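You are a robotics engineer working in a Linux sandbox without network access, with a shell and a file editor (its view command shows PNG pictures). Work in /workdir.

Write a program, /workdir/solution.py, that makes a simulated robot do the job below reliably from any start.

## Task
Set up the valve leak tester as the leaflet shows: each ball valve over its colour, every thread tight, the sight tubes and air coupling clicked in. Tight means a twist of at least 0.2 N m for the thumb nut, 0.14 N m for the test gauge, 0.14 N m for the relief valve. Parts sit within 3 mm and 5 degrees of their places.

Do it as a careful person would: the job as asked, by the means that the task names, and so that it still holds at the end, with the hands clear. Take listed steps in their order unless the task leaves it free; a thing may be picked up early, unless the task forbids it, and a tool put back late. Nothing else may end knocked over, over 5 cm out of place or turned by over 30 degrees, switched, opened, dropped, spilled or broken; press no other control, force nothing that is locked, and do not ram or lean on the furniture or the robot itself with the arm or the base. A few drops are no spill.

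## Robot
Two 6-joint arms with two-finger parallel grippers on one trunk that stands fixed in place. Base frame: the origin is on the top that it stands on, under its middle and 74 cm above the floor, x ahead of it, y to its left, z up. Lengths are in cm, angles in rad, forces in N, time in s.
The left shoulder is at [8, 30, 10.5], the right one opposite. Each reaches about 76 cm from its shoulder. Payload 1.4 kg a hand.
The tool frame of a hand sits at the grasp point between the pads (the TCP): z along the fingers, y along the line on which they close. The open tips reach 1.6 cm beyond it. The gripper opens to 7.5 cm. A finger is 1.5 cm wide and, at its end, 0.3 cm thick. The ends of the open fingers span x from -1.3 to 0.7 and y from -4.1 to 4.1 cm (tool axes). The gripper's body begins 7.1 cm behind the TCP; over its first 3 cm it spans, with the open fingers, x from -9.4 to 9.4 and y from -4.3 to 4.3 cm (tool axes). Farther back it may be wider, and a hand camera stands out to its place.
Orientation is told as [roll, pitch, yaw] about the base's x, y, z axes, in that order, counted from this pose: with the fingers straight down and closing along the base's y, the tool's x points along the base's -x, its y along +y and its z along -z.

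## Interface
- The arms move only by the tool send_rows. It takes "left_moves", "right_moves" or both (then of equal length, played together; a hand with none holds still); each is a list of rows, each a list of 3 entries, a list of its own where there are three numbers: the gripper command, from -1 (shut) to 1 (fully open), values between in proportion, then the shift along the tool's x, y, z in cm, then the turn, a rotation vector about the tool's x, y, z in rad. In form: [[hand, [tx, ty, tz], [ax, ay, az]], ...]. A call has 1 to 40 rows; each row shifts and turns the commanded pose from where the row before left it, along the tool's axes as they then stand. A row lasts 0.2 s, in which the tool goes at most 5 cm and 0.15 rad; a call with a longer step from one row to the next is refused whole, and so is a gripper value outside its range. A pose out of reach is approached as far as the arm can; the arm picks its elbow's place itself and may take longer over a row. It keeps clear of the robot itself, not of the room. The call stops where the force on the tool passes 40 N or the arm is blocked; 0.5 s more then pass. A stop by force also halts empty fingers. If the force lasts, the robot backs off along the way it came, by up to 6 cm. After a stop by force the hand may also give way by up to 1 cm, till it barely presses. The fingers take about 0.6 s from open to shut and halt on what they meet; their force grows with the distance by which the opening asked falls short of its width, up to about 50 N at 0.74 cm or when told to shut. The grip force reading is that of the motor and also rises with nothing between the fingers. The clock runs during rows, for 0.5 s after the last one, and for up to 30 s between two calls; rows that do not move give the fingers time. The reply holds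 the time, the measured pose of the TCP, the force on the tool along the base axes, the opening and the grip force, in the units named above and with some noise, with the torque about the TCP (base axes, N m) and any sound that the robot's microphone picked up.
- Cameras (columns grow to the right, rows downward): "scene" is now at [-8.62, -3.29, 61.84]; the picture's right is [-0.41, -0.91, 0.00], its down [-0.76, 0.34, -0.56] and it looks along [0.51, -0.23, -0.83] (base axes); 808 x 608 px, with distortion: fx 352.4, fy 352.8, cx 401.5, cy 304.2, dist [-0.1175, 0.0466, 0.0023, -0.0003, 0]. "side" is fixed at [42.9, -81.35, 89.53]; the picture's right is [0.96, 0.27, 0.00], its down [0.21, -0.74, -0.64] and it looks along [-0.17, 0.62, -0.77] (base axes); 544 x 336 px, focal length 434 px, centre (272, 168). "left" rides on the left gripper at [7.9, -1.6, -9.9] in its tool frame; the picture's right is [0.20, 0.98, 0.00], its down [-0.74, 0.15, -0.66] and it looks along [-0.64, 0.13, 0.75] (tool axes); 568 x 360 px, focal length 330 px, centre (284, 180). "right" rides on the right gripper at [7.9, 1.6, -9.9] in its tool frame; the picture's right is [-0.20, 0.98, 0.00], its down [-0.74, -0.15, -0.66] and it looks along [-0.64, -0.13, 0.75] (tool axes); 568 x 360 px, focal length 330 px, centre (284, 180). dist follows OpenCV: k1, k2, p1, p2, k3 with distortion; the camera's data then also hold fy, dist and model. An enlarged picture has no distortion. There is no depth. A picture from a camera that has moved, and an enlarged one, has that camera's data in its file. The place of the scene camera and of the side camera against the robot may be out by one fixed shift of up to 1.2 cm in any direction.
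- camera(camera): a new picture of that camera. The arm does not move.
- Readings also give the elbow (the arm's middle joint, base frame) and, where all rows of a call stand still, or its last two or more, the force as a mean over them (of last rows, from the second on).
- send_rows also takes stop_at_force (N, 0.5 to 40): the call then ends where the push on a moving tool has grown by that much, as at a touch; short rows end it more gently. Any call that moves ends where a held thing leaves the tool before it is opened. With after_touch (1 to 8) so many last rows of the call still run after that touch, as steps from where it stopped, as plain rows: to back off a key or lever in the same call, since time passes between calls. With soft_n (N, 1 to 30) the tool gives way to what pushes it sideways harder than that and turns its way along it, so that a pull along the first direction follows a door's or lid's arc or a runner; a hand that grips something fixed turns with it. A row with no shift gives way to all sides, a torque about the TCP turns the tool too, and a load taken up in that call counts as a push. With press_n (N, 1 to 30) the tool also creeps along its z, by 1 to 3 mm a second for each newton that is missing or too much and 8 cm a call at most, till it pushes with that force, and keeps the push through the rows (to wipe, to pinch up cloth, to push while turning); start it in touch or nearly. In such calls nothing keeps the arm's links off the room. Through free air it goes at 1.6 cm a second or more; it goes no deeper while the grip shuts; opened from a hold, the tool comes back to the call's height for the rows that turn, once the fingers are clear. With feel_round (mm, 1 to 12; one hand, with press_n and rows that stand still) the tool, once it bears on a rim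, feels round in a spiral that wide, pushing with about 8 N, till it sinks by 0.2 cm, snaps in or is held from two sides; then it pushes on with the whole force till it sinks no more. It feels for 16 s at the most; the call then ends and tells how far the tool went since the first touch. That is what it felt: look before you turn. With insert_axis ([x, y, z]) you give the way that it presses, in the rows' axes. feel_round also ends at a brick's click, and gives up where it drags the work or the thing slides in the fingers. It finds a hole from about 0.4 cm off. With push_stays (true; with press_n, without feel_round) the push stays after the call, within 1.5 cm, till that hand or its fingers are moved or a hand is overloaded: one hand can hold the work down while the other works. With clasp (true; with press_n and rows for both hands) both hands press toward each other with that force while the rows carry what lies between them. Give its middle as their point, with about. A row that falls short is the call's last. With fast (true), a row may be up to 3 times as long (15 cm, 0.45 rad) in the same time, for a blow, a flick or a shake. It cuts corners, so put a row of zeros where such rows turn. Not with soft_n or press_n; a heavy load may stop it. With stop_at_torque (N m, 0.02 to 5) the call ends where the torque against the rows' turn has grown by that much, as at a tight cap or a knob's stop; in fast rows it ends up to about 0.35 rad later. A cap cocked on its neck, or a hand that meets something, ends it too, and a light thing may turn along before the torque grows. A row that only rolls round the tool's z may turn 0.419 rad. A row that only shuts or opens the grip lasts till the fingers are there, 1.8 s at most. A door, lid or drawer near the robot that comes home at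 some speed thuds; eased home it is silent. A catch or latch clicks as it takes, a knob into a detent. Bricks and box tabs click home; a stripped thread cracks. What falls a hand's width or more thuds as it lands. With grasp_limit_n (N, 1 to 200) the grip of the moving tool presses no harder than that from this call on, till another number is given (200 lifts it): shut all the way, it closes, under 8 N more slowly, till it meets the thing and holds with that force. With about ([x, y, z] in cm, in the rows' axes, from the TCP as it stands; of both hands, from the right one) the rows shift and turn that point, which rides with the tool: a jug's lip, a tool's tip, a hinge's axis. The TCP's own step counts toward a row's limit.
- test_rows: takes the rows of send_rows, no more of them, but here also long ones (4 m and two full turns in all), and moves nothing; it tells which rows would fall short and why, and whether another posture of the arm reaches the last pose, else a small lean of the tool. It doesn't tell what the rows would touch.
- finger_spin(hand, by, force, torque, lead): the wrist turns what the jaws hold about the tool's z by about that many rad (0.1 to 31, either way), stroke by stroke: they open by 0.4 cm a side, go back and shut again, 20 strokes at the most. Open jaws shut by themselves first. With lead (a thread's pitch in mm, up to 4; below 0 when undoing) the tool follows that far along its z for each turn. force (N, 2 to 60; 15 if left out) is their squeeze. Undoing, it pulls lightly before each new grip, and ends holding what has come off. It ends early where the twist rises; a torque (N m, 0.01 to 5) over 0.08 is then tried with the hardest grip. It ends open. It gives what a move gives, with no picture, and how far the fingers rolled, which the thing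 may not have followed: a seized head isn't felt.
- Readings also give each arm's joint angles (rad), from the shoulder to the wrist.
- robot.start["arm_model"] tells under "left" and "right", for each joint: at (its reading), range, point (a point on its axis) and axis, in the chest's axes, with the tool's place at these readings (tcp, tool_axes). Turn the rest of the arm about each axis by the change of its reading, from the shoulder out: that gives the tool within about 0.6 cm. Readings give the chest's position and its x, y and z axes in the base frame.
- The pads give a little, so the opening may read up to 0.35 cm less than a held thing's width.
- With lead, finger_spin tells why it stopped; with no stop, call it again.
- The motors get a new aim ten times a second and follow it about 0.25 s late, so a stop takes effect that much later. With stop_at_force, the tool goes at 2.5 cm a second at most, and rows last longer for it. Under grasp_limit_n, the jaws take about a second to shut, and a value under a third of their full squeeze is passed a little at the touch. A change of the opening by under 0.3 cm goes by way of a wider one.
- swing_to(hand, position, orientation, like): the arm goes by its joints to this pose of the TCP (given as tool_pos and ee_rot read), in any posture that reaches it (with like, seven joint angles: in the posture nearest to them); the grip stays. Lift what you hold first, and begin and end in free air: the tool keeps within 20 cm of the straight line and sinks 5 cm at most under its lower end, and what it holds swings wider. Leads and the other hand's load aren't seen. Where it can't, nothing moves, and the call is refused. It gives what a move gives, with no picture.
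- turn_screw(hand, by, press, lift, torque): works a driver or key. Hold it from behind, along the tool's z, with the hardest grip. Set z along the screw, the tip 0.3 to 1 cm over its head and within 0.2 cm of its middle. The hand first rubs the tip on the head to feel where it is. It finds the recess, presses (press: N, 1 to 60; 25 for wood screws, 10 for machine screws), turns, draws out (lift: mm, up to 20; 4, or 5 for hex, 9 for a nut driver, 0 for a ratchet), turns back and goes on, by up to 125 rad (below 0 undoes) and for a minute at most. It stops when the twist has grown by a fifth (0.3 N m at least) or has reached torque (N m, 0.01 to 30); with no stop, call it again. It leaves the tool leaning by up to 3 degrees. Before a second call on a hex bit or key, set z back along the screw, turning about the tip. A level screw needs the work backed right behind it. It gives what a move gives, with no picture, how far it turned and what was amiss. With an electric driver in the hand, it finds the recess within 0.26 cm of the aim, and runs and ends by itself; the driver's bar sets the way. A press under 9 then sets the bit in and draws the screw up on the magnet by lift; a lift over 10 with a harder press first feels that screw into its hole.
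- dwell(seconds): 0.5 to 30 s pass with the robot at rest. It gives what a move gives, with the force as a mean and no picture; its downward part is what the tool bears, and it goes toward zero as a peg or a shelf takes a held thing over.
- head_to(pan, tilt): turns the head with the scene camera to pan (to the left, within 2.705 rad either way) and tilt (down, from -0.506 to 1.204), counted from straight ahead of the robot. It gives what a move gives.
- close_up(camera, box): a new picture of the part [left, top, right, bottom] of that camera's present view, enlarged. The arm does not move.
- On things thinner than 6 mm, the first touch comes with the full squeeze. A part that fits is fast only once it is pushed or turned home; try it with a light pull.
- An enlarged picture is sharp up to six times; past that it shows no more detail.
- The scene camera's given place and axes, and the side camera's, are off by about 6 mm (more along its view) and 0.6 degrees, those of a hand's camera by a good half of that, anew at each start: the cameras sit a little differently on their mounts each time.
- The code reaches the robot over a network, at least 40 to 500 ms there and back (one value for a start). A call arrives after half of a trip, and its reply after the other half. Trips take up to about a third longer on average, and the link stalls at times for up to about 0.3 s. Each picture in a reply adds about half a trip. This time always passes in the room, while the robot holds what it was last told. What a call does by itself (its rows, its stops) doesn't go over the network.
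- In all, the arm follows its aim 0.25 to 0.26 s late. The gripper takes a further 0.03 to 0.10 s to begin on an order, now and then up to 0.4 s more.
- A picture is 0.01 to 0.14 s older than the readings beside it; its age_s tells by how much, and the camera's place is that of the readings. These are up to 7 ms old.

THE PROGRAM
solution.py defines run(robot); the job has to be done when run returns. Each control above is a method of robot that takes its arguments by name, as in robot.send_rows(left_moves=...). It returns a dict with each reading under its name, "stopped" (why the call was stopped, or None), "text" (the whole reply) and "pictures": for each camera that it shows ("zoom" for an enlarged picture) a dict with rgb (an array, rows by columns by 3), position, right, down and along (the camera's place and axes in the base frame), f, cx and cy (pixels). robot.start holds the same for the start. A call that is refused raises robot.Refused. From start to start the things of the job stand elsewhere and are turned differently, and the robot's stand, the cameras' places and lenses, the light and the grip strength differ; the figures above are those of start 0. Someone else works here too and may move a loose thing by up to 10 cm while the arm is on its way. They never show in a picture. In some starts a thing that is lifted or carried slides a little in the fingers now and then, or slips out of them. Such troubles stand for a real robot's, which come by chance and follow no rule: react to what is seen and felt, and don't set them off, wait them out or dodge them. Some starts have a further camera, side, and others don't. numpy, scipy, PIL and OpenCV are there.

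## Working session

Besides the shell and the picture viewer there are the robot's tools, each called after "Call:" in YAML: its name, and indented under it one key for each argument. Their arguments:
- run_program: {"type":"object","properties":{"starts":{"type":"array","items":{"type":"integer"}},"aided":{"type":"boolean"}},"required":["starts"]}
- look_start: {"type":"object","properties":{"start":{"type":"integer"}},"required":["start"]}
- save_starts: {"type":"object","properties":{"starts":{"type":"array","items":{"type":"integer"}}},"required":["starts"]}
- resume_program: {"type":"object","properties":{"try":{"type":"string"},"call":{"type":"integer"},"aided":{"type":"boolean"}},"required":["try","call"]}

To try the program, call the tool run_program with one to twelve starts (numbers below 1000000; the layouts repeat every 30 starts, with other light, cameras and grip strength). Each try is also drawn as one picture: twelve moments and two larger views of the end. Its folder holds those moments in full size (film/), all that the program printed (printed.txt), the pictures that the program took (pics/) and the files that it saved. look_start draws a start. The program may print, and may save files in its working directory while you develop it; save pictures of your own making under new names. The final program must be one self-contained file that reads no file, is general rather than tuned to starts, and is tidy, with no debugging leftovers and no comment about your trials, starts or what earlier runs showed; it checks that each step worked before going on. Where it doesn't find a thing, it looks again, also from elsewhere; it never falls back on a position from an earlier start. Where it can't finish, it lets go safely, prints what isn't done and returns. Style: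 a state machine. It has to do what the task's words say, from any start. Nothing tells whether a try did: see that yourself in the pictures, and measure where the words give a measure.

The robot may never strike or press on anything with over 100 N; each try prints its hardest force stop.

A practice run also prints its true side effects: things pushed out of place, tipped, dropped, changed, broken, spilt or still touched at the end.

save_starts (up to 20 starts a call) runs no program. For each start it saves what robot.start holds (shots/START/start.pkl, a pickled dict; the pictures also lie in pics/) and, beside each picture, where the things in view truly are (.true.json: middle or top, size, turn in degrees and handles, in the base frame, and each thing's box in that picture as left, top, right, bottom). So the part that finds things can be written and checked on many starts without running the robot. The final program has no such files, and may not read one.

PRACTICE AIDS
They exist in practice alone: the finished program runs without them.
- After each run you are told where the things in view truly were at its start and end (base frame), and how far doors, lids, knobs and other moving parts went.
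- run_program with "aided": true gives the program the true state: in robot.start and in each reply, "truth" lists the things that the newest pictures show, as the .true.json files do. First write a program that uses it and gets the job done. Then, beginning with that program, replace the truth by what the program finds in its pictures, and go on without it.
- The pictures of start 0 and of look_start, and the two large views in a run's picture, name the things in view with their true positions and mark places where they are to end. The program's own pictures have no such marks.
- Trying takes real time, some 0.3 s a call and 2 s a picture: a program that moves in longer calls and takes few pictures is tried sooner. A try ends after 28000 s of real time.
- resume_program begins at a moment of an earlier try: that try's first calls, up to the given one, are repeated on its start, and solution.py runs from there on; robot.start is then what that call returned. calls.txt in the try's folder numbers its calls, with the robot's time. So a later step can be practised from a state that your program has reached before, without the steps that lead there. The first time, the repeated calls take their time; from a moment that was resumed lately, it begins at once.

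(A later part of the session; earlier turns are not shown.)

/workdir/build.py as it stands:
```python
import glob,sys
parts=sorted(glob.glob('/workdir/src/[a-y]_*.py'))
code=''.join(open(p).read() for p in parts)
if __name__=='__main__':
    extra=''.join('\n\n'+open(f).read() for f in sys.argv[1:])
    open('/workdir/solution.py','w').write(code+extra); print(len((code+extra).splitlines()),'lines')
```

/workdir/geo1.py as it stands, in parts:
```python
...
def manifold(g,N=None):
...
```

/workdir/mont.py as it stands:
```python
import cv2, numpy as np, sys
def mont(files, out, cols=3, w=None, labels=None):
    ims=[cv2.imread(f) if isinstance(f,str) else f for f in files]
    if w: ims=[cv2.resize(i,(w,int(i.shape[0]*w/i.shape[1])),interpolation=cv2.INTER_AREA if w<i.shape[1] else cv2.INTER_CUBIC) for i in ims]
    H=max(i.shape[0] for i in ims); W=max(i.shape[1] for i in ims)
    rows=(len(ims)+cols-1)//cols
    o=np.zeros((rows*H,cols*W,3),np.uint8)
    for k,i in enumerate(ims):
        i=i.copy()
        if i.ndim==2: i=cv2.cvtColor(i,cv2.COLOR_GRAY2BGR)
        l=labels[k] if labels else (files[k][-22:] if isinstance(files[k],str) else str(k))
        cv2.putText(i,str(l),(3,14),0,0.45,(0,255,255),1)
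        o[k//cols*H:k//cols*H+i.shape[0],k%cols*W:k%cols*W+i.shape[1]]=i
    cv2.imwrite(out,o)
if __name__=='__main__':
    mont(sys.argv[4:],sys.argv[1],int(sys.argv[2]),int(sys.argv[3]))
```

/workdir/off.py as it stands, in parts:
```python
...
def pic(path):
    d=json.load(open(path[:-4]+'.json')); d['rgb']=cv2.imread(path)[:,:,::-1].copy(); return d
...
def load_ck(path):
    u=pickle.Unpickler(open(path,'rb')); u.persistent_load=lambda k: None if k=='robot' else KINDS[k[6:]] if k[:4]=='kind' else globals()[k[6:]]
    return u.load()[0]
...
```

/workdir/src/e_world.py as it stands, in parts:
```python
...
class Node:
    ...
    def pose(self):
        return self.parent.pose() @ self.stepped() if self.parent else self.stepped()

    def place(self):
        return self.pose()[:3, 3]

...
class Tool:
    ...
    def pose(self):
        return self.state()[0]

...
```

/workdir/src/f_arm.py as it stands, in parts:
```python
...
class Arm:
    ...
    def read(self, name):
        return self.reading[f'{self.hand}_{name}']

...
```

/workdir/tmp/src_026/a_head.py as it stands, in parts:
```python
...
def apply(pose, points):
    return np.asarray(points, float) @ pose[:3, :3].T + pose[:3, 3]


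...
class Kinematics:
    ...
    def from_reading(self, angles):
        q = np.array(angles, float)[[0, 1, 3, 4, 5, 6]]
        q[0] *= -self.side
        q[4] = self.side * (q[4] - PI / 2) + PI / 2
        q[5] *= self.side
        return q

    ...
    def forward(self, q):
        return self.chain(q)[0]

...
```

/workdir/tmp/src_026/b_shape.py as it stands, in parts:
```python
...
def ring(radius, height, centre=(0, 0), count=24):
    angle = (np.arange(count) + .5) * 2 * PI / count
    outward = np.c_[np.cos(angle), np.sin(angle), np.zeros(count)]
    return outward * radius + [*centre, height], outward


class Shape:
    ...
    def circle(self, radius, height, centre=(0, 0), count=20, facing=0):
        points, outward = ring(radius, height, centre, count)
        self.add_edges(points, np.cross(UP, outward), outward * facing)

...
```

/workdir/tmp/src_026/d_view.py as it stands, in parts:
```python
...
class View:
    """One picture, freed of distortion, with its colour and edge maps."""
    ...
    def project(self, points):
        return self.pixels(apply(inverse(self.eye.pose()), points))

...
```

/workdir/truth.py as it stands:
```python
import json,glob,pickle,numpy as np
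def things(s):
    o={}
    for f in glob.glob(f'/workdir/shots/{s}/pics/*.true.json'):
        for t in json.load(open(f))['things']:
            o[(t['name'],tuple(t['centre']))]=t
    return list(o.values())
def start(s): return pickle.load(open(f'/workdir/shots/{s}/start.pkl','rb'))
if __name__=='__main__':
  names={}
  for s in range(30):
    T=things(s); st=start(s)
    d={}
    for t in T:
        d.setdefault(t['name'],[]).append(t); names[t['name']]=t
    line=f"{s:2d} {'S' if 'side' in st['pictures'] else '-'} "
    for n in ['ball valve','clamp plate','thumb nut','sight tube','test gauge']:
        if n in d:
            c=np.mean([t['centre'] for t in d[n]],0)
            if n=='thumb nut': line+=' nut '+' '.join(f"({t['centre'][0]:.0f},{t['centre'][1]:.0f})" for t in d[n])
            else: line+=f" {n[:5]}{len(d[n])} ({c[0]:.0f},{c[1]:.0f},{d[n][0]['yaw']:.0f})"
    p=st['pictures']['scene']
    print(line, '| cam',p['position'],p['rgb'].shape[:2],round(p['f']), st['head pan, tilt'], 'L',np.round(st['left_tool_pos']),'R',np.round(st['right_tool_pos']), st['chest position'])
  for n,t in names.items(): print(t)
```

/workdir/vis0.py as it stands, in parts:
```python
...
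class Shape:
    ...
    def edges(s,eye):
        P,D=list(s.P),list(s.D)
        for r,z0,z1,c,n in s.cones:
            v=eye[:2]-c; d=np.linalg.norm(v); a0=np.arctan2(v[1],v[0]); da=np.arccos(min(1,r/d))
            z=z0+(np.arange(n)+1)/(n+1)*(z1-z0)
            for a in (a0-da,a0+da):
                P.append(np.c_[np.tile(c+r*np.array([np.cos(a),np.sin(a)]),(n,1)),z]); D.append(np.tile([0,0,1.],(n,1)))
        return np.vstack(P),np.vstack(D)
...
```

```bash
cd /workdir && cat > t25.py <<'EOF'
exec(open('off.py').read())
import re
for d in sorted(glob.glob('/workdir/runs/02[4-7]_start*'),key=lambda d:(int(d.split('start')[1])%30,d)):
    c=sorted(glob.glob(d+'/ck_*_place.pkl'),key=lambda f:int(f.split('ck_')[1].split('_')[0]))
    if not c: continue
    try: job=load_ck(c[min(1,len(c)-1)])
    except Exception as e: print(d,e); continue
    m=job.bench.manifold.pose(); w=job.world; s=job.bench.manifold.slots; p=pic(d+'/pics/000_scene.png')
    print(d[-11:],m[:3,3].round(2),round(np.degrees(np.arctan2(m[1,0],m[0,0])),1),'sd',np.sqrt(np.diag(w.covariance)[s[:3]]).round(2),'scene shift',(job.bench.scene_camera.place()-p['position']).round(1),'given',p['position'],job.arm.tool.errors[0].round(3))
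EOF
python3 t25.py; python3 -c "
import truth
for n in (19,3,7,6):
    print(n,[(t['name'],t['centre']) for t in truth.things(n) if 'plate' in t['name']])"
```

```text
027_start33 [16.4  33.98  2.8 ] -90.2 sd [0.05 0.1  0.02] scene shift [ 0.7  1.1 -0.3] given [-9.92, 5.21, 61.76] [-0.006  0.007 -0.012 -0.02  -0.003 -0.018]
/024_start5 [20.66 38.98  2.79] -90.2 sd [0.1  0.14 0.02] scene shift [-1.2  0.1  0. ] given [-8.8, 4.1, 62.05] [-0.003  0.008 -0.014  0.014 -0.006 -0.007]
/024_start6 [ 28.94 -14.71   2.79] -44.9 sd [0.14 0.22 0.02] scene shift [-1.1 -0.1  0.4] given [-8.32, -2.65, 61.88] [-0.005  0.004 -0.009  0.035 -0.004  0.025]
/026_start6 [ 28.95 -14.48   2.79] -45.0 sd [0.14 0.21 0.02] scene shift [-1.   0.3  0.4] given [-8.32, -2.65, 61.88] [-0.002  0.008 -0.014  0.034 -0.002  0.019]
027_start36 [ 28.96 -14.57   2.79] -45.0 sd [0.14 0.21 0.02] scene shift [ 0.1 -0.9  0.6] given [-8.57, -0.58, 61.22] [-0.004  0.006 -0.011  0.033 -0.002  0.024]
/024_start7 [ 30.47 -14.19   2.78] -44.6 sd [0.15 0.23 0.02] scene shift [ 1.3 -0.6 -0.3] given [-8.69, -2.03, 61.34] [ 0.011 -0.005 -0.013 -0.032 -0.006  0.002]
027_start37 [ 30.76 -14.35   2.78] -45.0 sd [0.14 0.23 0.02] scene shift [1.7 0.5 0.1] given [-9.5, -1.97, 60.65] [ 0.002  0.002 -0.023 -0.029 -0.008  0.   ]
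/024_start8 [21.75 38.77  2.79] -90.5 sd [0.1  0.15 0.02] scene shift [ 1.5 -0.3  0.2] given [-8.47, 4.22, 62.47] [ 0.003  0.001 -0.015 -0.027 -0.038 -0.015]
/026_start9 [23.19 34.07  2.79] -89.2 sd [0.06 0.16 0.02] scene shift [-1.6 -0.3 -0.5] given [-9.13, 4.08, 61.74] [ 0.015  0.003  0.006  0.092 -0.008  0.045]
027_start39 [23.13 34.12  2.8 ] -89.0 sd [0.05 0.15 0.02] scene shift [-2.4 -0.8  1.2] given [-10.06, 5.42, 61.79] [ 0.016  0.001  0.008  0.094 -0.006  0.05 ]
024_start10 [15.92 34.18  2.79] -89.8 sd [0.05 0.1  0.02] scene shift [ 0.3  0.3 -0.1] given [-9.5, 4.4, 61.59] [-0.001  0.011 -0.013  0.001  0.017 -0.007]
024_start11 [ 32.06 -17.44   2.79] -45.5 sd [0.12 0.24 0.02] scene shift [-0.9  0.7  0.5] given [-8.24, -3.03, 62.11] [-0.014  0.009 -0.012  0.057  0.032 -0.049]
026_start11 [ 32.05 -17.54   2.79] -45.6 sd [0.12 0.24 0.02] scene shift [-0.9  0.7  0.5] given [-8.24, -3.03, 62.11] [-0.017  0.006 -0.009  0.056  0.033 -0.047]
024_start12 [25.   34.35  2.8 ] -89.4 sd [0.07 0.18 0.02] scene shift [-0.8 -0.4 -0. ] given [-8.67, 4.78, 62.61] [ 0.011 -0.004 -0.001  0.03  -0.008 -0.066]
026_start12 [25.   34.47  2.8 ] -89.5 sd [0.05 0.16 0.02] scene shift [-0.8 -0.3  0. ] given [-8.67, 4.78, 62.61] [ 0.014  0.001 -0.006  0.033 -0.007 -0.069]
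024_start13 [25.32 34.34  2.8 ] -89.6 sd [0.07 0.18 0.02] scene shift [-0.7  0.6  0.3] given [-9.51, 4.1, 61.41] [ 0.01  -0.003 -0.004  0.017 -0.002 -0.029]
027_start43 [25.48 34.15  2.79] -90.1 sd [0.07 0.18 0.02] scene shift [-0.3 -0.6  0. ] given [-9.83, 5.53, 62.06] [ 0.003  0.    -0.012  0.022 -0.002 -0.028]
024_start14 [26.   34.15  2.79] -90.1 sd [0.07 0.19 0.02] scene shift [-0.1 -0.4 -0.1] given [-8.68, 3.64, 61.92] [-0.01   0.003 -0.016  0.006  0.016 -0.026]
027_start44 [25.84 34.36  2.79] -89.8 sd [0.07 0.19 0.02] scene shift [ 0.6  1.1 -0.3] given [-10.15, 4.02, 60.91] [ 0.     0.003 -0.016  0.007  0.016 -0.032]
024_start15 [15.57 34.08  2.79] -89.6 sd [0.05 0.09 0.02] scene shift [-0.3  0.5  0.8] given [-10.59, 5.56, 61.5] [ 0.     0.    -0.007  0.009 -0.004 -0.064]
026_start15 [15.56 34.08  2.79] -89.6 sd [0.05 0.09 0.02] scene shift [-0.3  0.5  0.8] given [-10.59, 5.56, 61.5] [ 0.001  0.001 -0.007  0.01  -0.004 -0.065]
027_start45 [15.68 34.01  2.8 ] -90.4 sd [0.06 0.1  0.02] scene shift [ 0.  -0.8  0. ] given [-11.26, 6.19, 61.54] [-0.011  0.003 -0.01   0.009 -0.004 -0.064]
024_start16 [26.14 33.8   2.8 ] -90.5 sd [0.08 0.2  0.02] scene shift [ 0.6  0.4 -0. ] given [-10.7, 5.64, 61.49] [-0.01  -0.005 -0.009 -0.007 -0.001 -0.001]
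026_start16 [26.19 33.86  2.79] -90.5 sd [0.07 0.19 0.02] scene shift [ 0.5  0.5 -0. ] given [-10.7, 5.64, 61.49] [-0.008 -0.001 -0.012 -0.008 -0.    -0.002]
026_start18 [25.13 34.48  2.79] -89.5 sd [0.07 0.18 0.02] scene shift [ 0.2  1.3 -0.2] given [-9.72, 3.9, 61.15] [-0.003  0.001 -0.005  0.025  0.044 -0.004]
026_start19 [13.95 34.1   2.8 ] -89.8 sd [0.04 0.07 0.02] scene shift [-2.5 -1.   1.1] given [-10.79, 5.84, 61.57] [-0.004  0.009  0.004  0.065  0.025  0.007]
027_start49 [13.87 34.11  2.8 ] -89.5 sd [0.06 0.09 0.02] scene shift [-0.9  1.3 -0.5] given [-11.08, 5.79, 61.34] [-0.001  0.002  0.007  0.066  0.027  0.012]
026_start21 [21.73 38.7   2.79] -90.5 sd [0.1  0.15 0.02] scene shift [ 1.4 -0.5 -0.5] given [-9.18, 4.17, 61.74] [-0.003 -0.004 -0.012 -0.027 -0.026  0.017]
027_start51 [21.63 38.87  2.79] -89.9 sd [0.1  0.15 0.02] scene shift [1.5 0.9 0.5] given [-9.16, 4.91, 62.21] [ 0.008 -0.003 -0.012 -0.027 -0.026  0.019]
026_start22 [26.53 34.19  2.79] -89.6 sd [0.06 0.19 0.02] scene shift [ 0.9 -0.1 -0.3] given [-9.82, 5.31, 61.91] [ 0.004  0.006 -0.021 -0.015  0.007  0.005]
027_start52 [26.53 34.01  2.79] -90.1 sd [0.06 0.19 0.02] scene shift [ 0.8  0.3 -1. ] given [-9.9, 3.88, 61.02] [-0.001  0.005 -0.017 -0.018  0.006  0.003]
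026_start26 [19.24 38.8   2.79] -89.8 sd [0.11 0.13 0.02] scene shift [-0.6 -0.   0.4] given [-10.56, 4.91, 61.1] [ 0.019  0.002  0.003  0.057 -0.055  0.001]
027_start56 [19.2  39.    2.79] -89.4 sd [0.1  0.13 0.02] scene shift [-1.2 -1.5  1. ] given [-9.03, 3.34, 61.47] [ 0.028  0.001 -0.001  0.058 -0.053  0.   ]
026_start28 [20.23 39.17  2.8 ] -89.3 sd [0.1  0.14 0.02] scene shift [ 0.1 -1.2  1.6] given [-10.13, 6.37, 62.51] [ 0.002  0.01  -0.013  0.031  0.014  0.011]
19 [('clamp plate', [34.5, 37.0, 1.8])]
3 [('clamp plate', [32.8, 31.4, 1.8])]
7 [('clamp plate', [44.3, -2.5, 1.8])]
6 [('clamp plate', [42.5, -3.4, 1.8])]
```

```bash
cd /workdir && cat > t26.py <<'EOF'
from mont import mont
exec(open('off.py').read())
ims=[];L=[]
for d in ('027_start49','027_start33','027_start39','027_start52','027_start51','027_start56'):
    c=sorted(glob.glob('/workdir/runs/'+d+'/ck_*_place.pkl'),key=lambda f:int(f.split('ck_')[1].split('_')[0])); job=load_ck(c[0]); b=job.bench
    p=pic(f'/workdir/runs/{d}/pics/000_scene.png'); v=View(p,b.mats['scene'],b.scene_camera); k=5
    o=cv2.resize(v.rgb[:,:,::-1],None,fx=k,fy=k,interpolation=cv2.INTER_CUBIC); K=job.arm.kinematics
    def dots(P,c):
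        for x in v.project(P): cv2.circle(o,tuple(((x+.5)*k).astype(int)),2,c,-1)
    dots(apply(b.manifold.pose(),b.manifold.shape.edges[:,:3]),(0,255,255))
    dots(ring(4.6,0,K.base[:2],40)[0],(0,0,255)); dots(ring(4.6,6,K.base[:2],40)[0],(0,128,255))
    c=(v.project(K.base*[1,1,0]+[4,0,0])*k).astype(int); ims.append(o[max(c[1]-330,0):c[1]+300,max(c[0]-330,0):c[0]+300]); L.append(d+str(b.manifold.place().round(1)))
    import truth
    s=truth.start(int(d.split('start')[1])%30); print(d,K.forward(K.from_reading(s['left_joint angles']))[:3,3]-s['left_tool_pos'],s['chest position'], s['arm_model']['left']['joints'][0] if 'joints' in s['arm_model']['left'] else list(s['arm_model']['left'])[:3])
mont(ims,'/workdir/tmp/m.png',3,None,L)
EOF
PYTHONPATH=$PYTHONPATH:/workdir python3 t26.py
```

```text
027_start49 [ 0.041  0.007 -0.034] [0.01, -0.0, 10.5] ['at', 'range', 'point']
027_start33 [ 0.004 -0.045  0.024] [-0.0, 0.0, 10.51] ['at', 'range', 'point']
027_start39 [-0.032  0.01  -0.012] [-0.01, 0.0, 10.5] ['at', 'range', 'point']
027_start52 [-0.007  0.001  0.005] [0.01, 0.0, 10.5] ['at', 'range', 'point']
027_start51 [ 0.035 -0.018 -0.035] [-0.03, -0.01, 10.5] ['at', 'range', 'point']
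027_start56 [0.012 0.026 0.004] [-0.01, -0.02, 10.49] ['at', 'range', 'point']
```

View /workdir/tmp/m.png

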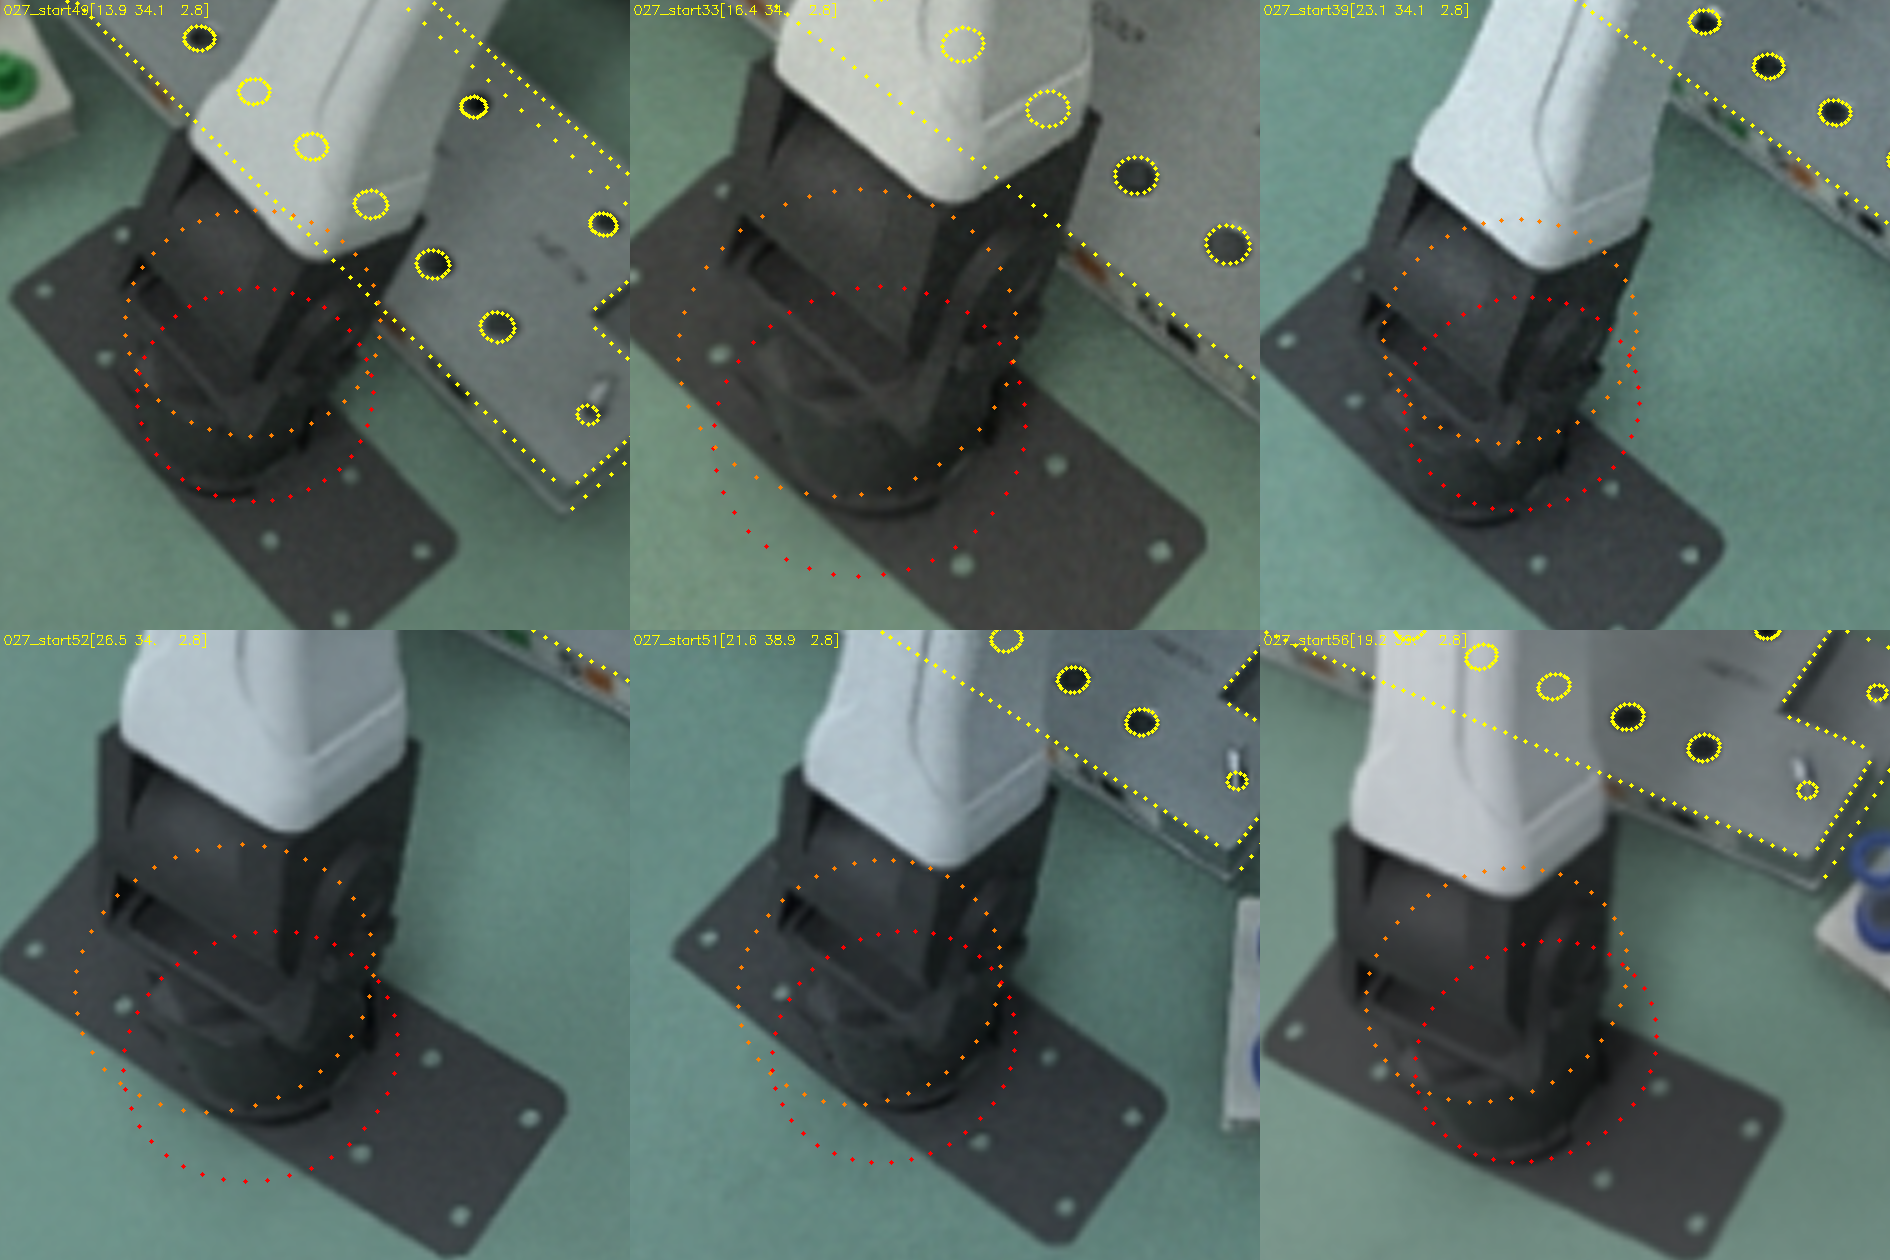

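```bash
cd /workdir; ls; wc -l src/*.py; cat build.py; cat tmp/f.sh
```

```text
base0.py
base1.py
build.py
cal1.py
cal2.py
col0.py
dev.py
dev_fit.py
dev_fit2.py
dev_models.py
drop.py
drop2.py
exp1.py
exp2.py
exp3.py
exp4.py
exp_drop.py
exp_self.py
exp_spin.py
fin1.py
fin2.py
full.py
geo1.py
geo2.py
ins.py
kin0.py
lag0.py
lag1.py
lg.sh
misses.py
mock.py
mock2.py
mont.py
off.py
par.sh
pics
runs
seats.py
seg.sh
shots
sig.py
slides.py
solution.py
src
start0
t1.py
t10.py
t11.py
t12.py
t13.py
t14.py
t15.py
t16.py
t17.py
t18.py
t19.py
t2.py
t20.py
t21.py
t22.py
t23.py
t24.py
t25.py
t26.py
t3.py
t4.py
t5.py
t6.py
t7.py
t8.py
t9.py
t_col.py
t_find.py
t_self.py
t_self2.py
tmp
truth.py
vis0.py
   164 src/a_head.py
   122 src/b_shape.py
   145 src/c_models.py
   135 src/d_view.py
   367 src/e_world.py
   231 src/f_arm.py
   512 src/g_job.py
   568 src/h_job.py
  2244 total
import glob,sys
parts=sorted(glob.glob('/workdir/src/[a-y]_*.py'))
code=''.join(open(p).read() for p in parts)
if __name__=='__main__':
    extra=''.join('\n\n'+open(f).read() for f in sys.argv[1:])
    open('/workdir/solution.py','w').write(code+extra); print(len((code+extra).splitlines()),'lines')
f () { sed -n "/^\[$2 /,/^\[$3 /p" runs/${RUN:-027}_start$1/log.txt | sed -e "s/np.float64//g; s/send_rows//; s/ t [0-9.]* F/ F/; s/grasp_limit_n/lim/; s/  */ /g; s/\[ /[/g; s/^\[\([0-9]*\) [0-9]*\]/\1/" | grep -v "TRUTH\|checkpoint\|^[0-9]* $" | cut -c1-${4:-250}; }
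s () { grep "SETBACK\|FORCED\|WAY" runs/${RUN:-027}_start$1/log.txt | sed -e "s/np.float64//g" | cut -c1-${2:-200}; }
```

```bash
cd /workdir; cat src/a_head.py src/f_arm.py
```

```text
"""Sets up the valve leak tester: valves, clamp plate, thumb nuts, fittings, sight tubes.

Lengths are in cm, angles in rad, forces in N.  Every thing has a small edge and colour
model.  A Kalman filter fits these models to the pictures and, along with the places of
the things, learns how far the arm and its camera are from what the motors read.
"""
from dataclasses import dataclass
from itertools import product

import cv2
import numpy as np
from scipy.optimize import linear_sum_assignment
from scipy.spatial import ConvexHull
from scipy.spatial.transform import Rotation

PI = np.pi
UP = np.array([0., 0., 1.])
FINGERS_DOWN = np.diag([-1., 1., -1.])


# ---------------------------------------------------------------- frames

def rot(vector):
    return cv2.Rodrigues(np.asarray(vector, float))[0]


def rot_x(angle):
    return rot([angle, 0, 0])


def rot_y(angle):
    return rot([0, angle, 0])


def rot_z(angle):
    return rot([0, 0, angle])


def turn_of(matrix):
    return Rotation.from_matrix(matrix).as_rotvec()


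def frame(place=(0, 0, 0), axes=np.eye(3)):
    pose = np.eye(4)
    pose[:3, :3], pose[:3, 3] = axes, place
    return pose


def inverse(pose):
    return frame(-pose[:3, :3].T @ pose[:3, 3], pose[:3, :3].T)


def apply(pose, points):
    return np.asarray(points, float) @ pose[:3, :3].T + pose[:3, 3]


def shifted(pose, step):
    return frame(pose[:3, 3] + step, pose[:3, :3])


def norm(vector):
    return np.linalg.norm(vector, axis=-1)


def unit(vector):
    return vector / (norm(vector)[..., None] + 1e-12)


def tipped_to(axis):
    """The least turn that takes the vertical to this axis."""
    return rot(unit(np.cross(UP, axis) + [1e-9, 0, 0]) * np.arccos(np.clip(axis[2], -1, 1)))


def lean_of(pose):
    """Angle between the z axis of a pose and the vertical."""
    return np.arccos(np.clip(pose[2, 2], -1, 1))


# ---------------------------------------------------------------- kinematics

class Kinematics:
    """Joints: yaw, shoulder, elbow, wrist pitch, wrist yaw, roll; alike for both arms."""
    LOW = np.array([-2.58, -1.535, 0.30, -1.535, 0.035, -2.059])
    HIGH = np.array([2.58, 2.059, 3.054, 1.535, 3.106, 2.059])
    WRIST_TO_TCP = np.array([-4.4, 0, -16.63])
    GIVE = 1 / np.array([8000, 8000, 8000, 1000, 1000, 1000])
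    LINK_MASSES = (1.3, 1.0, 0.45, 0.4, 0.7)

    def __init__(self, hand):
        self.side = 1. if hand == 'left' else -1.
        self.base = np.array([6, 30 * self.side, 10.5])

    def from_reading(self, angles):
        q = np.array(angles, float)[[0, 1, 3, 4, 5, 6]]
        q[0] *= -self.side
        q[4] = self.side * (q[4] - PI / 2) + PI / 2
        q[5] *= self.side
        return q

    def chain(self, q):
        """The tool's pose, and a point and the axis of each joint."""
        column = rot_z(q[0])
        shoulder = self.base + column @ [2, 0, 0]
        upper = column @ rot_y(q[1])
        elbow = shoulder + upper @ [0, 0, 26.4]
        fore = upper @ rot_y(q[2] - PI / 2)
        pitch = elbow + fore @ [24.5, 0, 6.0]
        link = fore @ rot_y(q[3] - PI / 2)
        wrist = pitch + link @ [0, 0, -7.4]
        hand = link @ rot_x(q[4] - PI / 2) @ rot_z(q[5])
        tool = frame(wrist + hand @ self.WRIST_TO_TCP, hand @ FINGERS_DOWN)
        points = np.array([self.base, shoulder, elbow, pitch, wrist, wrist])
        axes = np.array([UP, column[:, 1], column[:, 1], column[:, 1], link[:, 0], hand[:, 2]])
        return tool, points, axes

    def forward(self, q):
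        return self.chain(q)[0]

    def solve(self, tool):
        """Joint angles for a pose; the elbow falls below its range if the pose is too far."""
        hand = tool[:3, :3] @ FINGERS_DOWN
        wrist = tool[:3, 3] - hand @ self.WRIST_TO_TCP - self.base
        yaw = np.arctan2(wrist[1], wrist[0])
        local = rot_z(-yaw) @ hand
        pitch = np.arctan2(local[0, 2], local[2, 2])
        out = np.hypot(wrist[0], wrist[1]) - 2 + 7.4 * np.sin(pitch)
        high = wrist[2] + 7.4 * np.cos(pitch)
        upper, fore = 26.4, np.hypot(24.5, 6)
        bend = np.arccos(np.clip((out ** 2 + high ** 2 - upper ** 2 - fore ** 2) / (2 * upper * fore), -1, 1))
        shoulder = np.arctan2(out, high) - np.arctan2(fore * np.sin(bend), upper + fore * np.cos(bend))
        elbow = bend + np.arctan2(6, 24.5)
        return np.array([yaw, shoulder, elbow, pitch + PI - shoulder - elbow,
                         PI / 2 - np.arcsin(np.clip(local[1, 2], -1, 1)), np.arctan2(local[1, 0], local[1, 1])])

    def margin(self, q):
        return min((q - self.LOW).min(), (self.HIGH - q).min())

    def weight_torques(self, q):
        tool, points, axes = self.chain(q)
        centres = [(points[1] + points[2]) / 2, (points[2] + points[3]) / 2, points[3], points[4],
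                   apply(tool, [-3, 0, -9])]
        torques = np.zeros(6)
        for link, (mass, centre) in enumerate(zip(self.LINK_MASSES, centres)):
            lever = (np.cross(centre - points, -0.098 * mass * UP) * axes).sum(1)
            torques[:link + 2] += lever[:link + 2]
        return torques

    def yielding(self, q, force, point):
        """How far the soft joints give way to an upward force on a point of the tool."""
        tool, points, axes = self.chain(q)
        return self.GIVE * force * np.cross(axes, apply(tool, point) - points)[:, 2]

    def bearing(self, place):
        return np.arctan2(place[1] - self.base[1], place[0] - self.base[0])

    def distance(self, place):
        return norm(np.asarray(place)[:2] - self.base[:2])

    def around(self, bearing, distance, height):
        return np.array([self.base[0] + distance * np.cos(bearing), self.base[1] + distance * np.sin(bearing), height])

    def pose(self, place, yaw=0., tilt=0.):
        """Fingers down, turned by yaw from the outward direction and tipped about the closing line."""
        return frame(place, rot_z(self.bearing(place) + yaw) @ rot_y(-tilt) @ FINGERS_DOWN)


# ---------------------------------------------------------------- the arm

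FULL_OPENING = 7.5
FINGERTIP = 1.78
POST = np.array([(0, 0, 2, 5.5), (0, 0, 8, 5.2), (-1, 0, 13, 3), (-2.5, 0, 17, 3), (-4, 0, 21, 3), (-6, 0, 25, 3)])


class Setback(Exception):
    """A step did not work; the state machine decides what to do about it."""


def box_distance(points, low, high):
    outside = np.maximum(np.array(low) - points, points - np.array(high))
    return norm(outside.clip(0)) + outside.max(-1).clip(None, 0)


def between(start, end, share):
    turn = turn_of(start[:3, :3].T @ end[:3, :3])
    return frame(start[:3, 3] + share * (end[:3, 3] - start[:3, 3]), start[:3, :3] @ rot(share * turn))


def halted(reply):
    return bool(reply.get('stopped')) or 'out of reach' in reply['text']


class Arm:
    """Moves the true tool pose.  Each joint is led by the amount that friction makes it lag."""
    JOINT_MARGIN = .05

    def __init__(self, robot, hand, world):
        self.robot, self.hand, self.kinematics = robot, hand, Kinematics(hand)
        self.reading = robot.start
        self.joints = self.kinematics.from_reading(self.read('joint angles'))
        self.given_mount = inverse(self.kinematics.forward(self.joints)) @ View.given_pose(robot.start['pictures'][hand])
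        self.tool = Tool(world, self.kinematics, self.joints)
        self.camera = Node(world, 'hand camera', self.tool, self.given_mount, (.3, .3, .3, .005, .005, .005))
        self.fingers = {side: Node(world, 'finger', self.tool, frame(), FIXED, finger_shape(side)) for side in (-1, 1)}
        self.links = [Node(world, name, None, frame(), FIXED) for name in ('upper arm', 'forearm')]
        self.lag, self.sides = np.zeros(6), np.zeros(6)
        self.lag_scale = np.ones((2, 6))
        self.load, self.load_point = 0., np.zeros(3)
        self.aim, self.aim_known = self.joints, False
        self.width, self.rows, self.last_leg = FULL_OPENING, [], np.zeros(6)
        self.sounds = ''
        self.take(robot.start)

    def read(self, name):
        return self.reading[f'{self.hand}_{name}']

    def take(self, reply):
        """Takes over the readings of a reply."""
        self.reading = reply
        self.sounds += ''.join(line for line in reply['text'].splitlines() if line.startswith('heard'))
        self.aim_known &= not halted(reply)
        self.joints = self.kinematics.from_reading(self.read('joint angles'))
        self.tool.set_joints(self.joints, self.sides)
        for side, finger in self.fingers.items():
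            finger.put(self.tool, frame([0, side * self.read('opening') / 2, 0]), (0, .03, 0, 0, 0, 0))
        for link, balls in zip(self.links, self.balls(self.joints)):
            link.shape = Balls(balls)
        if self.aim_known:
            self.lag += self.aim - self.aim_for(self.joints)
        else:
            self.aim = self.aim_for(self.joints)
        self.planned = self.pose()
        return reply

    def pose(self):
        return self.tool.pose()

    def aim_for(self, joints):
        """The command that holds these joint angles against friction and the upward force on the tool."""
        return joints + self.lag - self.kinematics.yielding(joints, self.load, self.load_point)

    def balls(self, joints):
        """The room that the arm takes up, below and beyond its elbow."""
        tool, (base, shoulder, elbow, pitch, wrist, _), _ = self.kinematics.chain(joints)
        hand = np.c_[apply(tool, [(-4, -6, -8), (-4, 0, -8), (-4, 6, -8), (-2, -3, -3), (-2, 3, -3), (7, 0, -11)]),
                     (4.5, 5, 4.5, 3.5, 3.5, 3.5)]
        return (np.vstack([np.linspace([*base[:2], 1, 4.6], [*shoulder, 5.3], 5), np.linspace([*shoulder, 4], [*elbow, 6.5], 9)]),
                np.vstack([np.linspace([*elbow, 7], [*pitch, 6], 8), np.linspace([*pitch, 6], [*wrist, 6], 3), hand]))

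    def reaches(self, pose, margin=JOINT_MARGIN):
        return self.kinematics.margin(self.tool.joints_for(pose, np.zeros(6))) > margin

    def leaned(self, pose):
        """The pose, with the fingers leaning outward or inward as little as brings it within reach."""
        bearing = self.kinematics.bearing(pose[:3, 3])
        for lean in sorted(np.arange(-20, 48) * .025, key=lambda lean: abs(lean - .001)):
            candidate = frame(pose[:3, 3], rot(-lean * rot_z(bearing)[:, 1]) @ pose[:3, :3])
            if self.reaches(candidate):
                return candidate
        raise Setback('a place is out of reach')

    def corners(self, opening):
        """The outermost points of the fingers, and of the gripper's body and camera, in the tool's frame."""
        fingers = [(x, side * (opening / 2 + y), z) for side in (-1, 1)
                   for x, y, z in ((.56, .3, FINGERTIP), (-.46, .2, FINGERTIP), (-1.7, .4, .5), (-4.8, 1, -3))]
        body = [(x, side * (3.2 + .83 * opening), -5.7) for side in (-1, 0, 1) for x in (-8.7, .1)]
        return np.array(fingers), np.array(body + [(8.7, -1.9 * self.kinematics.side, -11.1)])

    def body_gap(self, pose, opening, balls):
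        """The least distance of the gripper's body and camera from these balls."""
        points, half = apply(inverse(pose), balls[:, :3]), 3.2 + .83 * opening
        body = box_distance(points, (-8.7, -half, -12), (.1, half, -5.7))
        camera = norm(points - [7.7, -1.9 * self.kinematics.side, -12]) - 1.3
        return (np.minimum(body, camera) - balls[:, 3]).min()

    def robot_gap(self, pose, opening):
        base, shoulder, elbow = self.kinematics.chain(self.tool.joints_for(pose, np.zeros(6)))[1][:3]
        own = np.vstack([np.linspace(base * [1, 1, 0], base + 3.7 * UP, 6), np.linspace(shoulder, elbow, 10)])
        return self.body_gap(pose, opening, np.vstack([np.c_[own, np.full(len(own), 5.15)], POST]))

    def finger_gap(self, pose, opening, points):
        points = apply(inverse(pose), points)
        return min(((points - [0, side * opening / 2, 0]) @ planes[:, :3].T + planes[:, 3]).max(1).min()
                   for side, finger in self.fingers.items() for planes in finger.shape.blocks)

    def usual_lag(self, joints):
        return np.array([6, 4 + 1.6 * abs(self.kinematics.weight_torques(joints)[1]), 14, 9, 6, 9]) / 1000

    def row(self, shift=(0, 0, 0), turn=(0, 0, 0)):
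        return [float(2 * self.width / FULL_OPENING - 1), [float(x) for x in shift], [float(x) for x in turn]]

    def plan(self, poses, speed=1.):
        """Queues the rows of one leg through these poses, starting and ending softly."""
        if not self.aim_known:
            self.regain_aim()
        stations, sides = [self.joints], self.sides
        for pose in poses:
            sides = np.clip(sides + (self.tool.joints_for(pose, sides) - stations[-1]) / .004, -1, 1)
            stations.append(self.tool.joints_for(pose, sides))
        stations = np.array(stations)
        if min(self.kinematics.margin(joints) for joints in stations[1:]) < 0:
            raise Setback('a place is out of reach')
        lengths = [0.]
        for start, end in zip(stations, stations[1:]):
            _, origins, axes = self.kinematics.chain((start + end) / 2)
            tool = self.kinematics.forward((start + end) / 2)[:3, 3]
            shift, turn = (end - start) @ np.cross(axes, tool - origins), (end - start) @ axes
            lengths.append(lengths[-1] + max(norm(shift) / 3.8, norm(turn) / .13, np.abs(end - start).max() / .16, 1e-6))
        count = 2
        while True:
            steps = speed * np.minimum(np.minimum(np.arange(1, count + 1) / 2.5, (np.arange(count, 0, -1) / 4) ** 1.5), 1)
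            if steps.sum() >= lengths[-1]:
                break
            count += 1
        for length in np.cumsum(steps) / steps.sum() * lengths[-1]:
            self.step_to(np.array([np.interp(length, lengths, column) for column in stations.T]))
        self.sides, self.last_leg, self.planned = sides, stations[-1] - stations[-2], poses[-1]

    def step_to(self, joints):
        change = joints - self.joints
        most = self.usual_lag(joints) * self.lag_scale[(change > 0).astype(int), range(6)]
        wanted = np.sign(change) * most - self.lag
        self.lag = self.lag + wanted * np.clip(20 * np.abs(change) / (np.abs(wanted) + 1e-9), 0, 1)
        start, end = self.kinematics.forward(self.aim), self.kinematics.forward(self.aim_for(joints))
        whole = inverse(start) @ end
        count = int(max(norm(whole[:3, 3]) / 4.9, norm(turn_of(whole[:3, :3])) / .147)) + 1
        for index in range(count):
            part = inverse(between(start, end, index / count)) @ between(start, end, (index + 1) / count)
            self.rows.append(self.row(part[:3, 3], turn_of(part[:3, :3])))
        self.joints, self.aim = joints, self.aim_for(joints)

    def plan_line(self, pose, speed=1., lean=False):
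        count = int(norm(pose[:3, 3] - self.planned[:3, 3]) / 1.5) + 1
        poses = [between(self.planned, pose, (index + 1) / count) for index in range(count)]
        self.plan([self.leaned(step) for step in poses] if lean else poses, speed)

    def send(self, free=True, **options):
        """Plays the queued rows; from a move through free air it learns how far each joint lags."""
        rows, self.rows, goal = self.rows + [self.row()], [], self.planned
        for first in range(0, len(rows), 40):
            reply = self.robot.send_rows(**{f'{self.hand}_moves': rows[first:first + 40]}, **options)
            if halted(reply):
                self.take(reply)
                return False
        self.take(reply)
        if free and norm(self.miss(goal)) > .5:
            self.aim_known = False
        if self.aim_known and free:
            for joint in np.flatnonzero(np.abs(self.last_leg) > .004):
                way = int(self.last_leg[joint] > 0)
                seen = self.lag[joint] * (2 * way - 1) / self.usual_lag(self.joints)[joint]
                self.lag_scale[way, joint] += .4 * (np.clip(seen, .2, 2.2) - self.lag_scale[way, joint])
        self.last_leg = np.zeros(6)
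        return True

    def go(self, free=True):
        if not self.send(free):
            raise Setback('the arm was stopped on its way')

    def regain_aim(self):
        """After a stop or a wide miss the commanded pose is in doubt; a swing on the spot sets it anew."""
        self.lag = np.clip(self.lag, -self.usual_lag(self.joints), self.usual_lag(self.joints))
        self.aim = np.clip(self.aim_for(self.joints), Kinematics.LOW + .01, Kinematics.HIGH - .01)
        pose = self.kinematics.forward(self.aim)
        angles = Rotation.from_matrix(pose[:3, :3] @ FINGERS_DOWN).as_euler('xyz')
        self.aim_known = True
        try:
            self.take(self.robot.swing_to(hand=self.hand, position=pose[:3, 3].tolist(), orientation=angles.tolist()))
        except self.robot.Refused:
            self.lag = np.zeros(6)
            self.aim = self.aim_for(self.joints)

    def miss(self, pose, point=(0, 0, FINGERTIP)):
        return apply(self.pose(), point) - apply(pose, point)

    def settle(self, pose, tolerance=.15, point=(0, 0, FINGERTIP)):
        """Corrects until a point of the tool is where the pose puts it."""
        for _ in range(3):
            if norm(self.miss(pose, point) * [1, 1, .4]) < tolerance:
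                break
            self.plan([pose], .15)
            self.go(free=False)
            if norm(self.miss(pose, point)) > 1.2:
                raise Setback('something is in the way')

    def set_width(self, width, **options):
        self.width, self.rows = width, []
        self.take(self.robot.send_rows(**{f'{self.hand}_moves': [self.row()]}, **options))
        return self.read('opening')

    def plan_load(self, load, rows=4):
        """Queues rows that build up a downward push (or take up a weight, if below 0) where the tool stands."""
        if not self.aim_known:
            self.regain_aim()
        for self.load in np.linspace(self.load, load, rows + 1)[1:]:
            self.step_to(self.joints)
```

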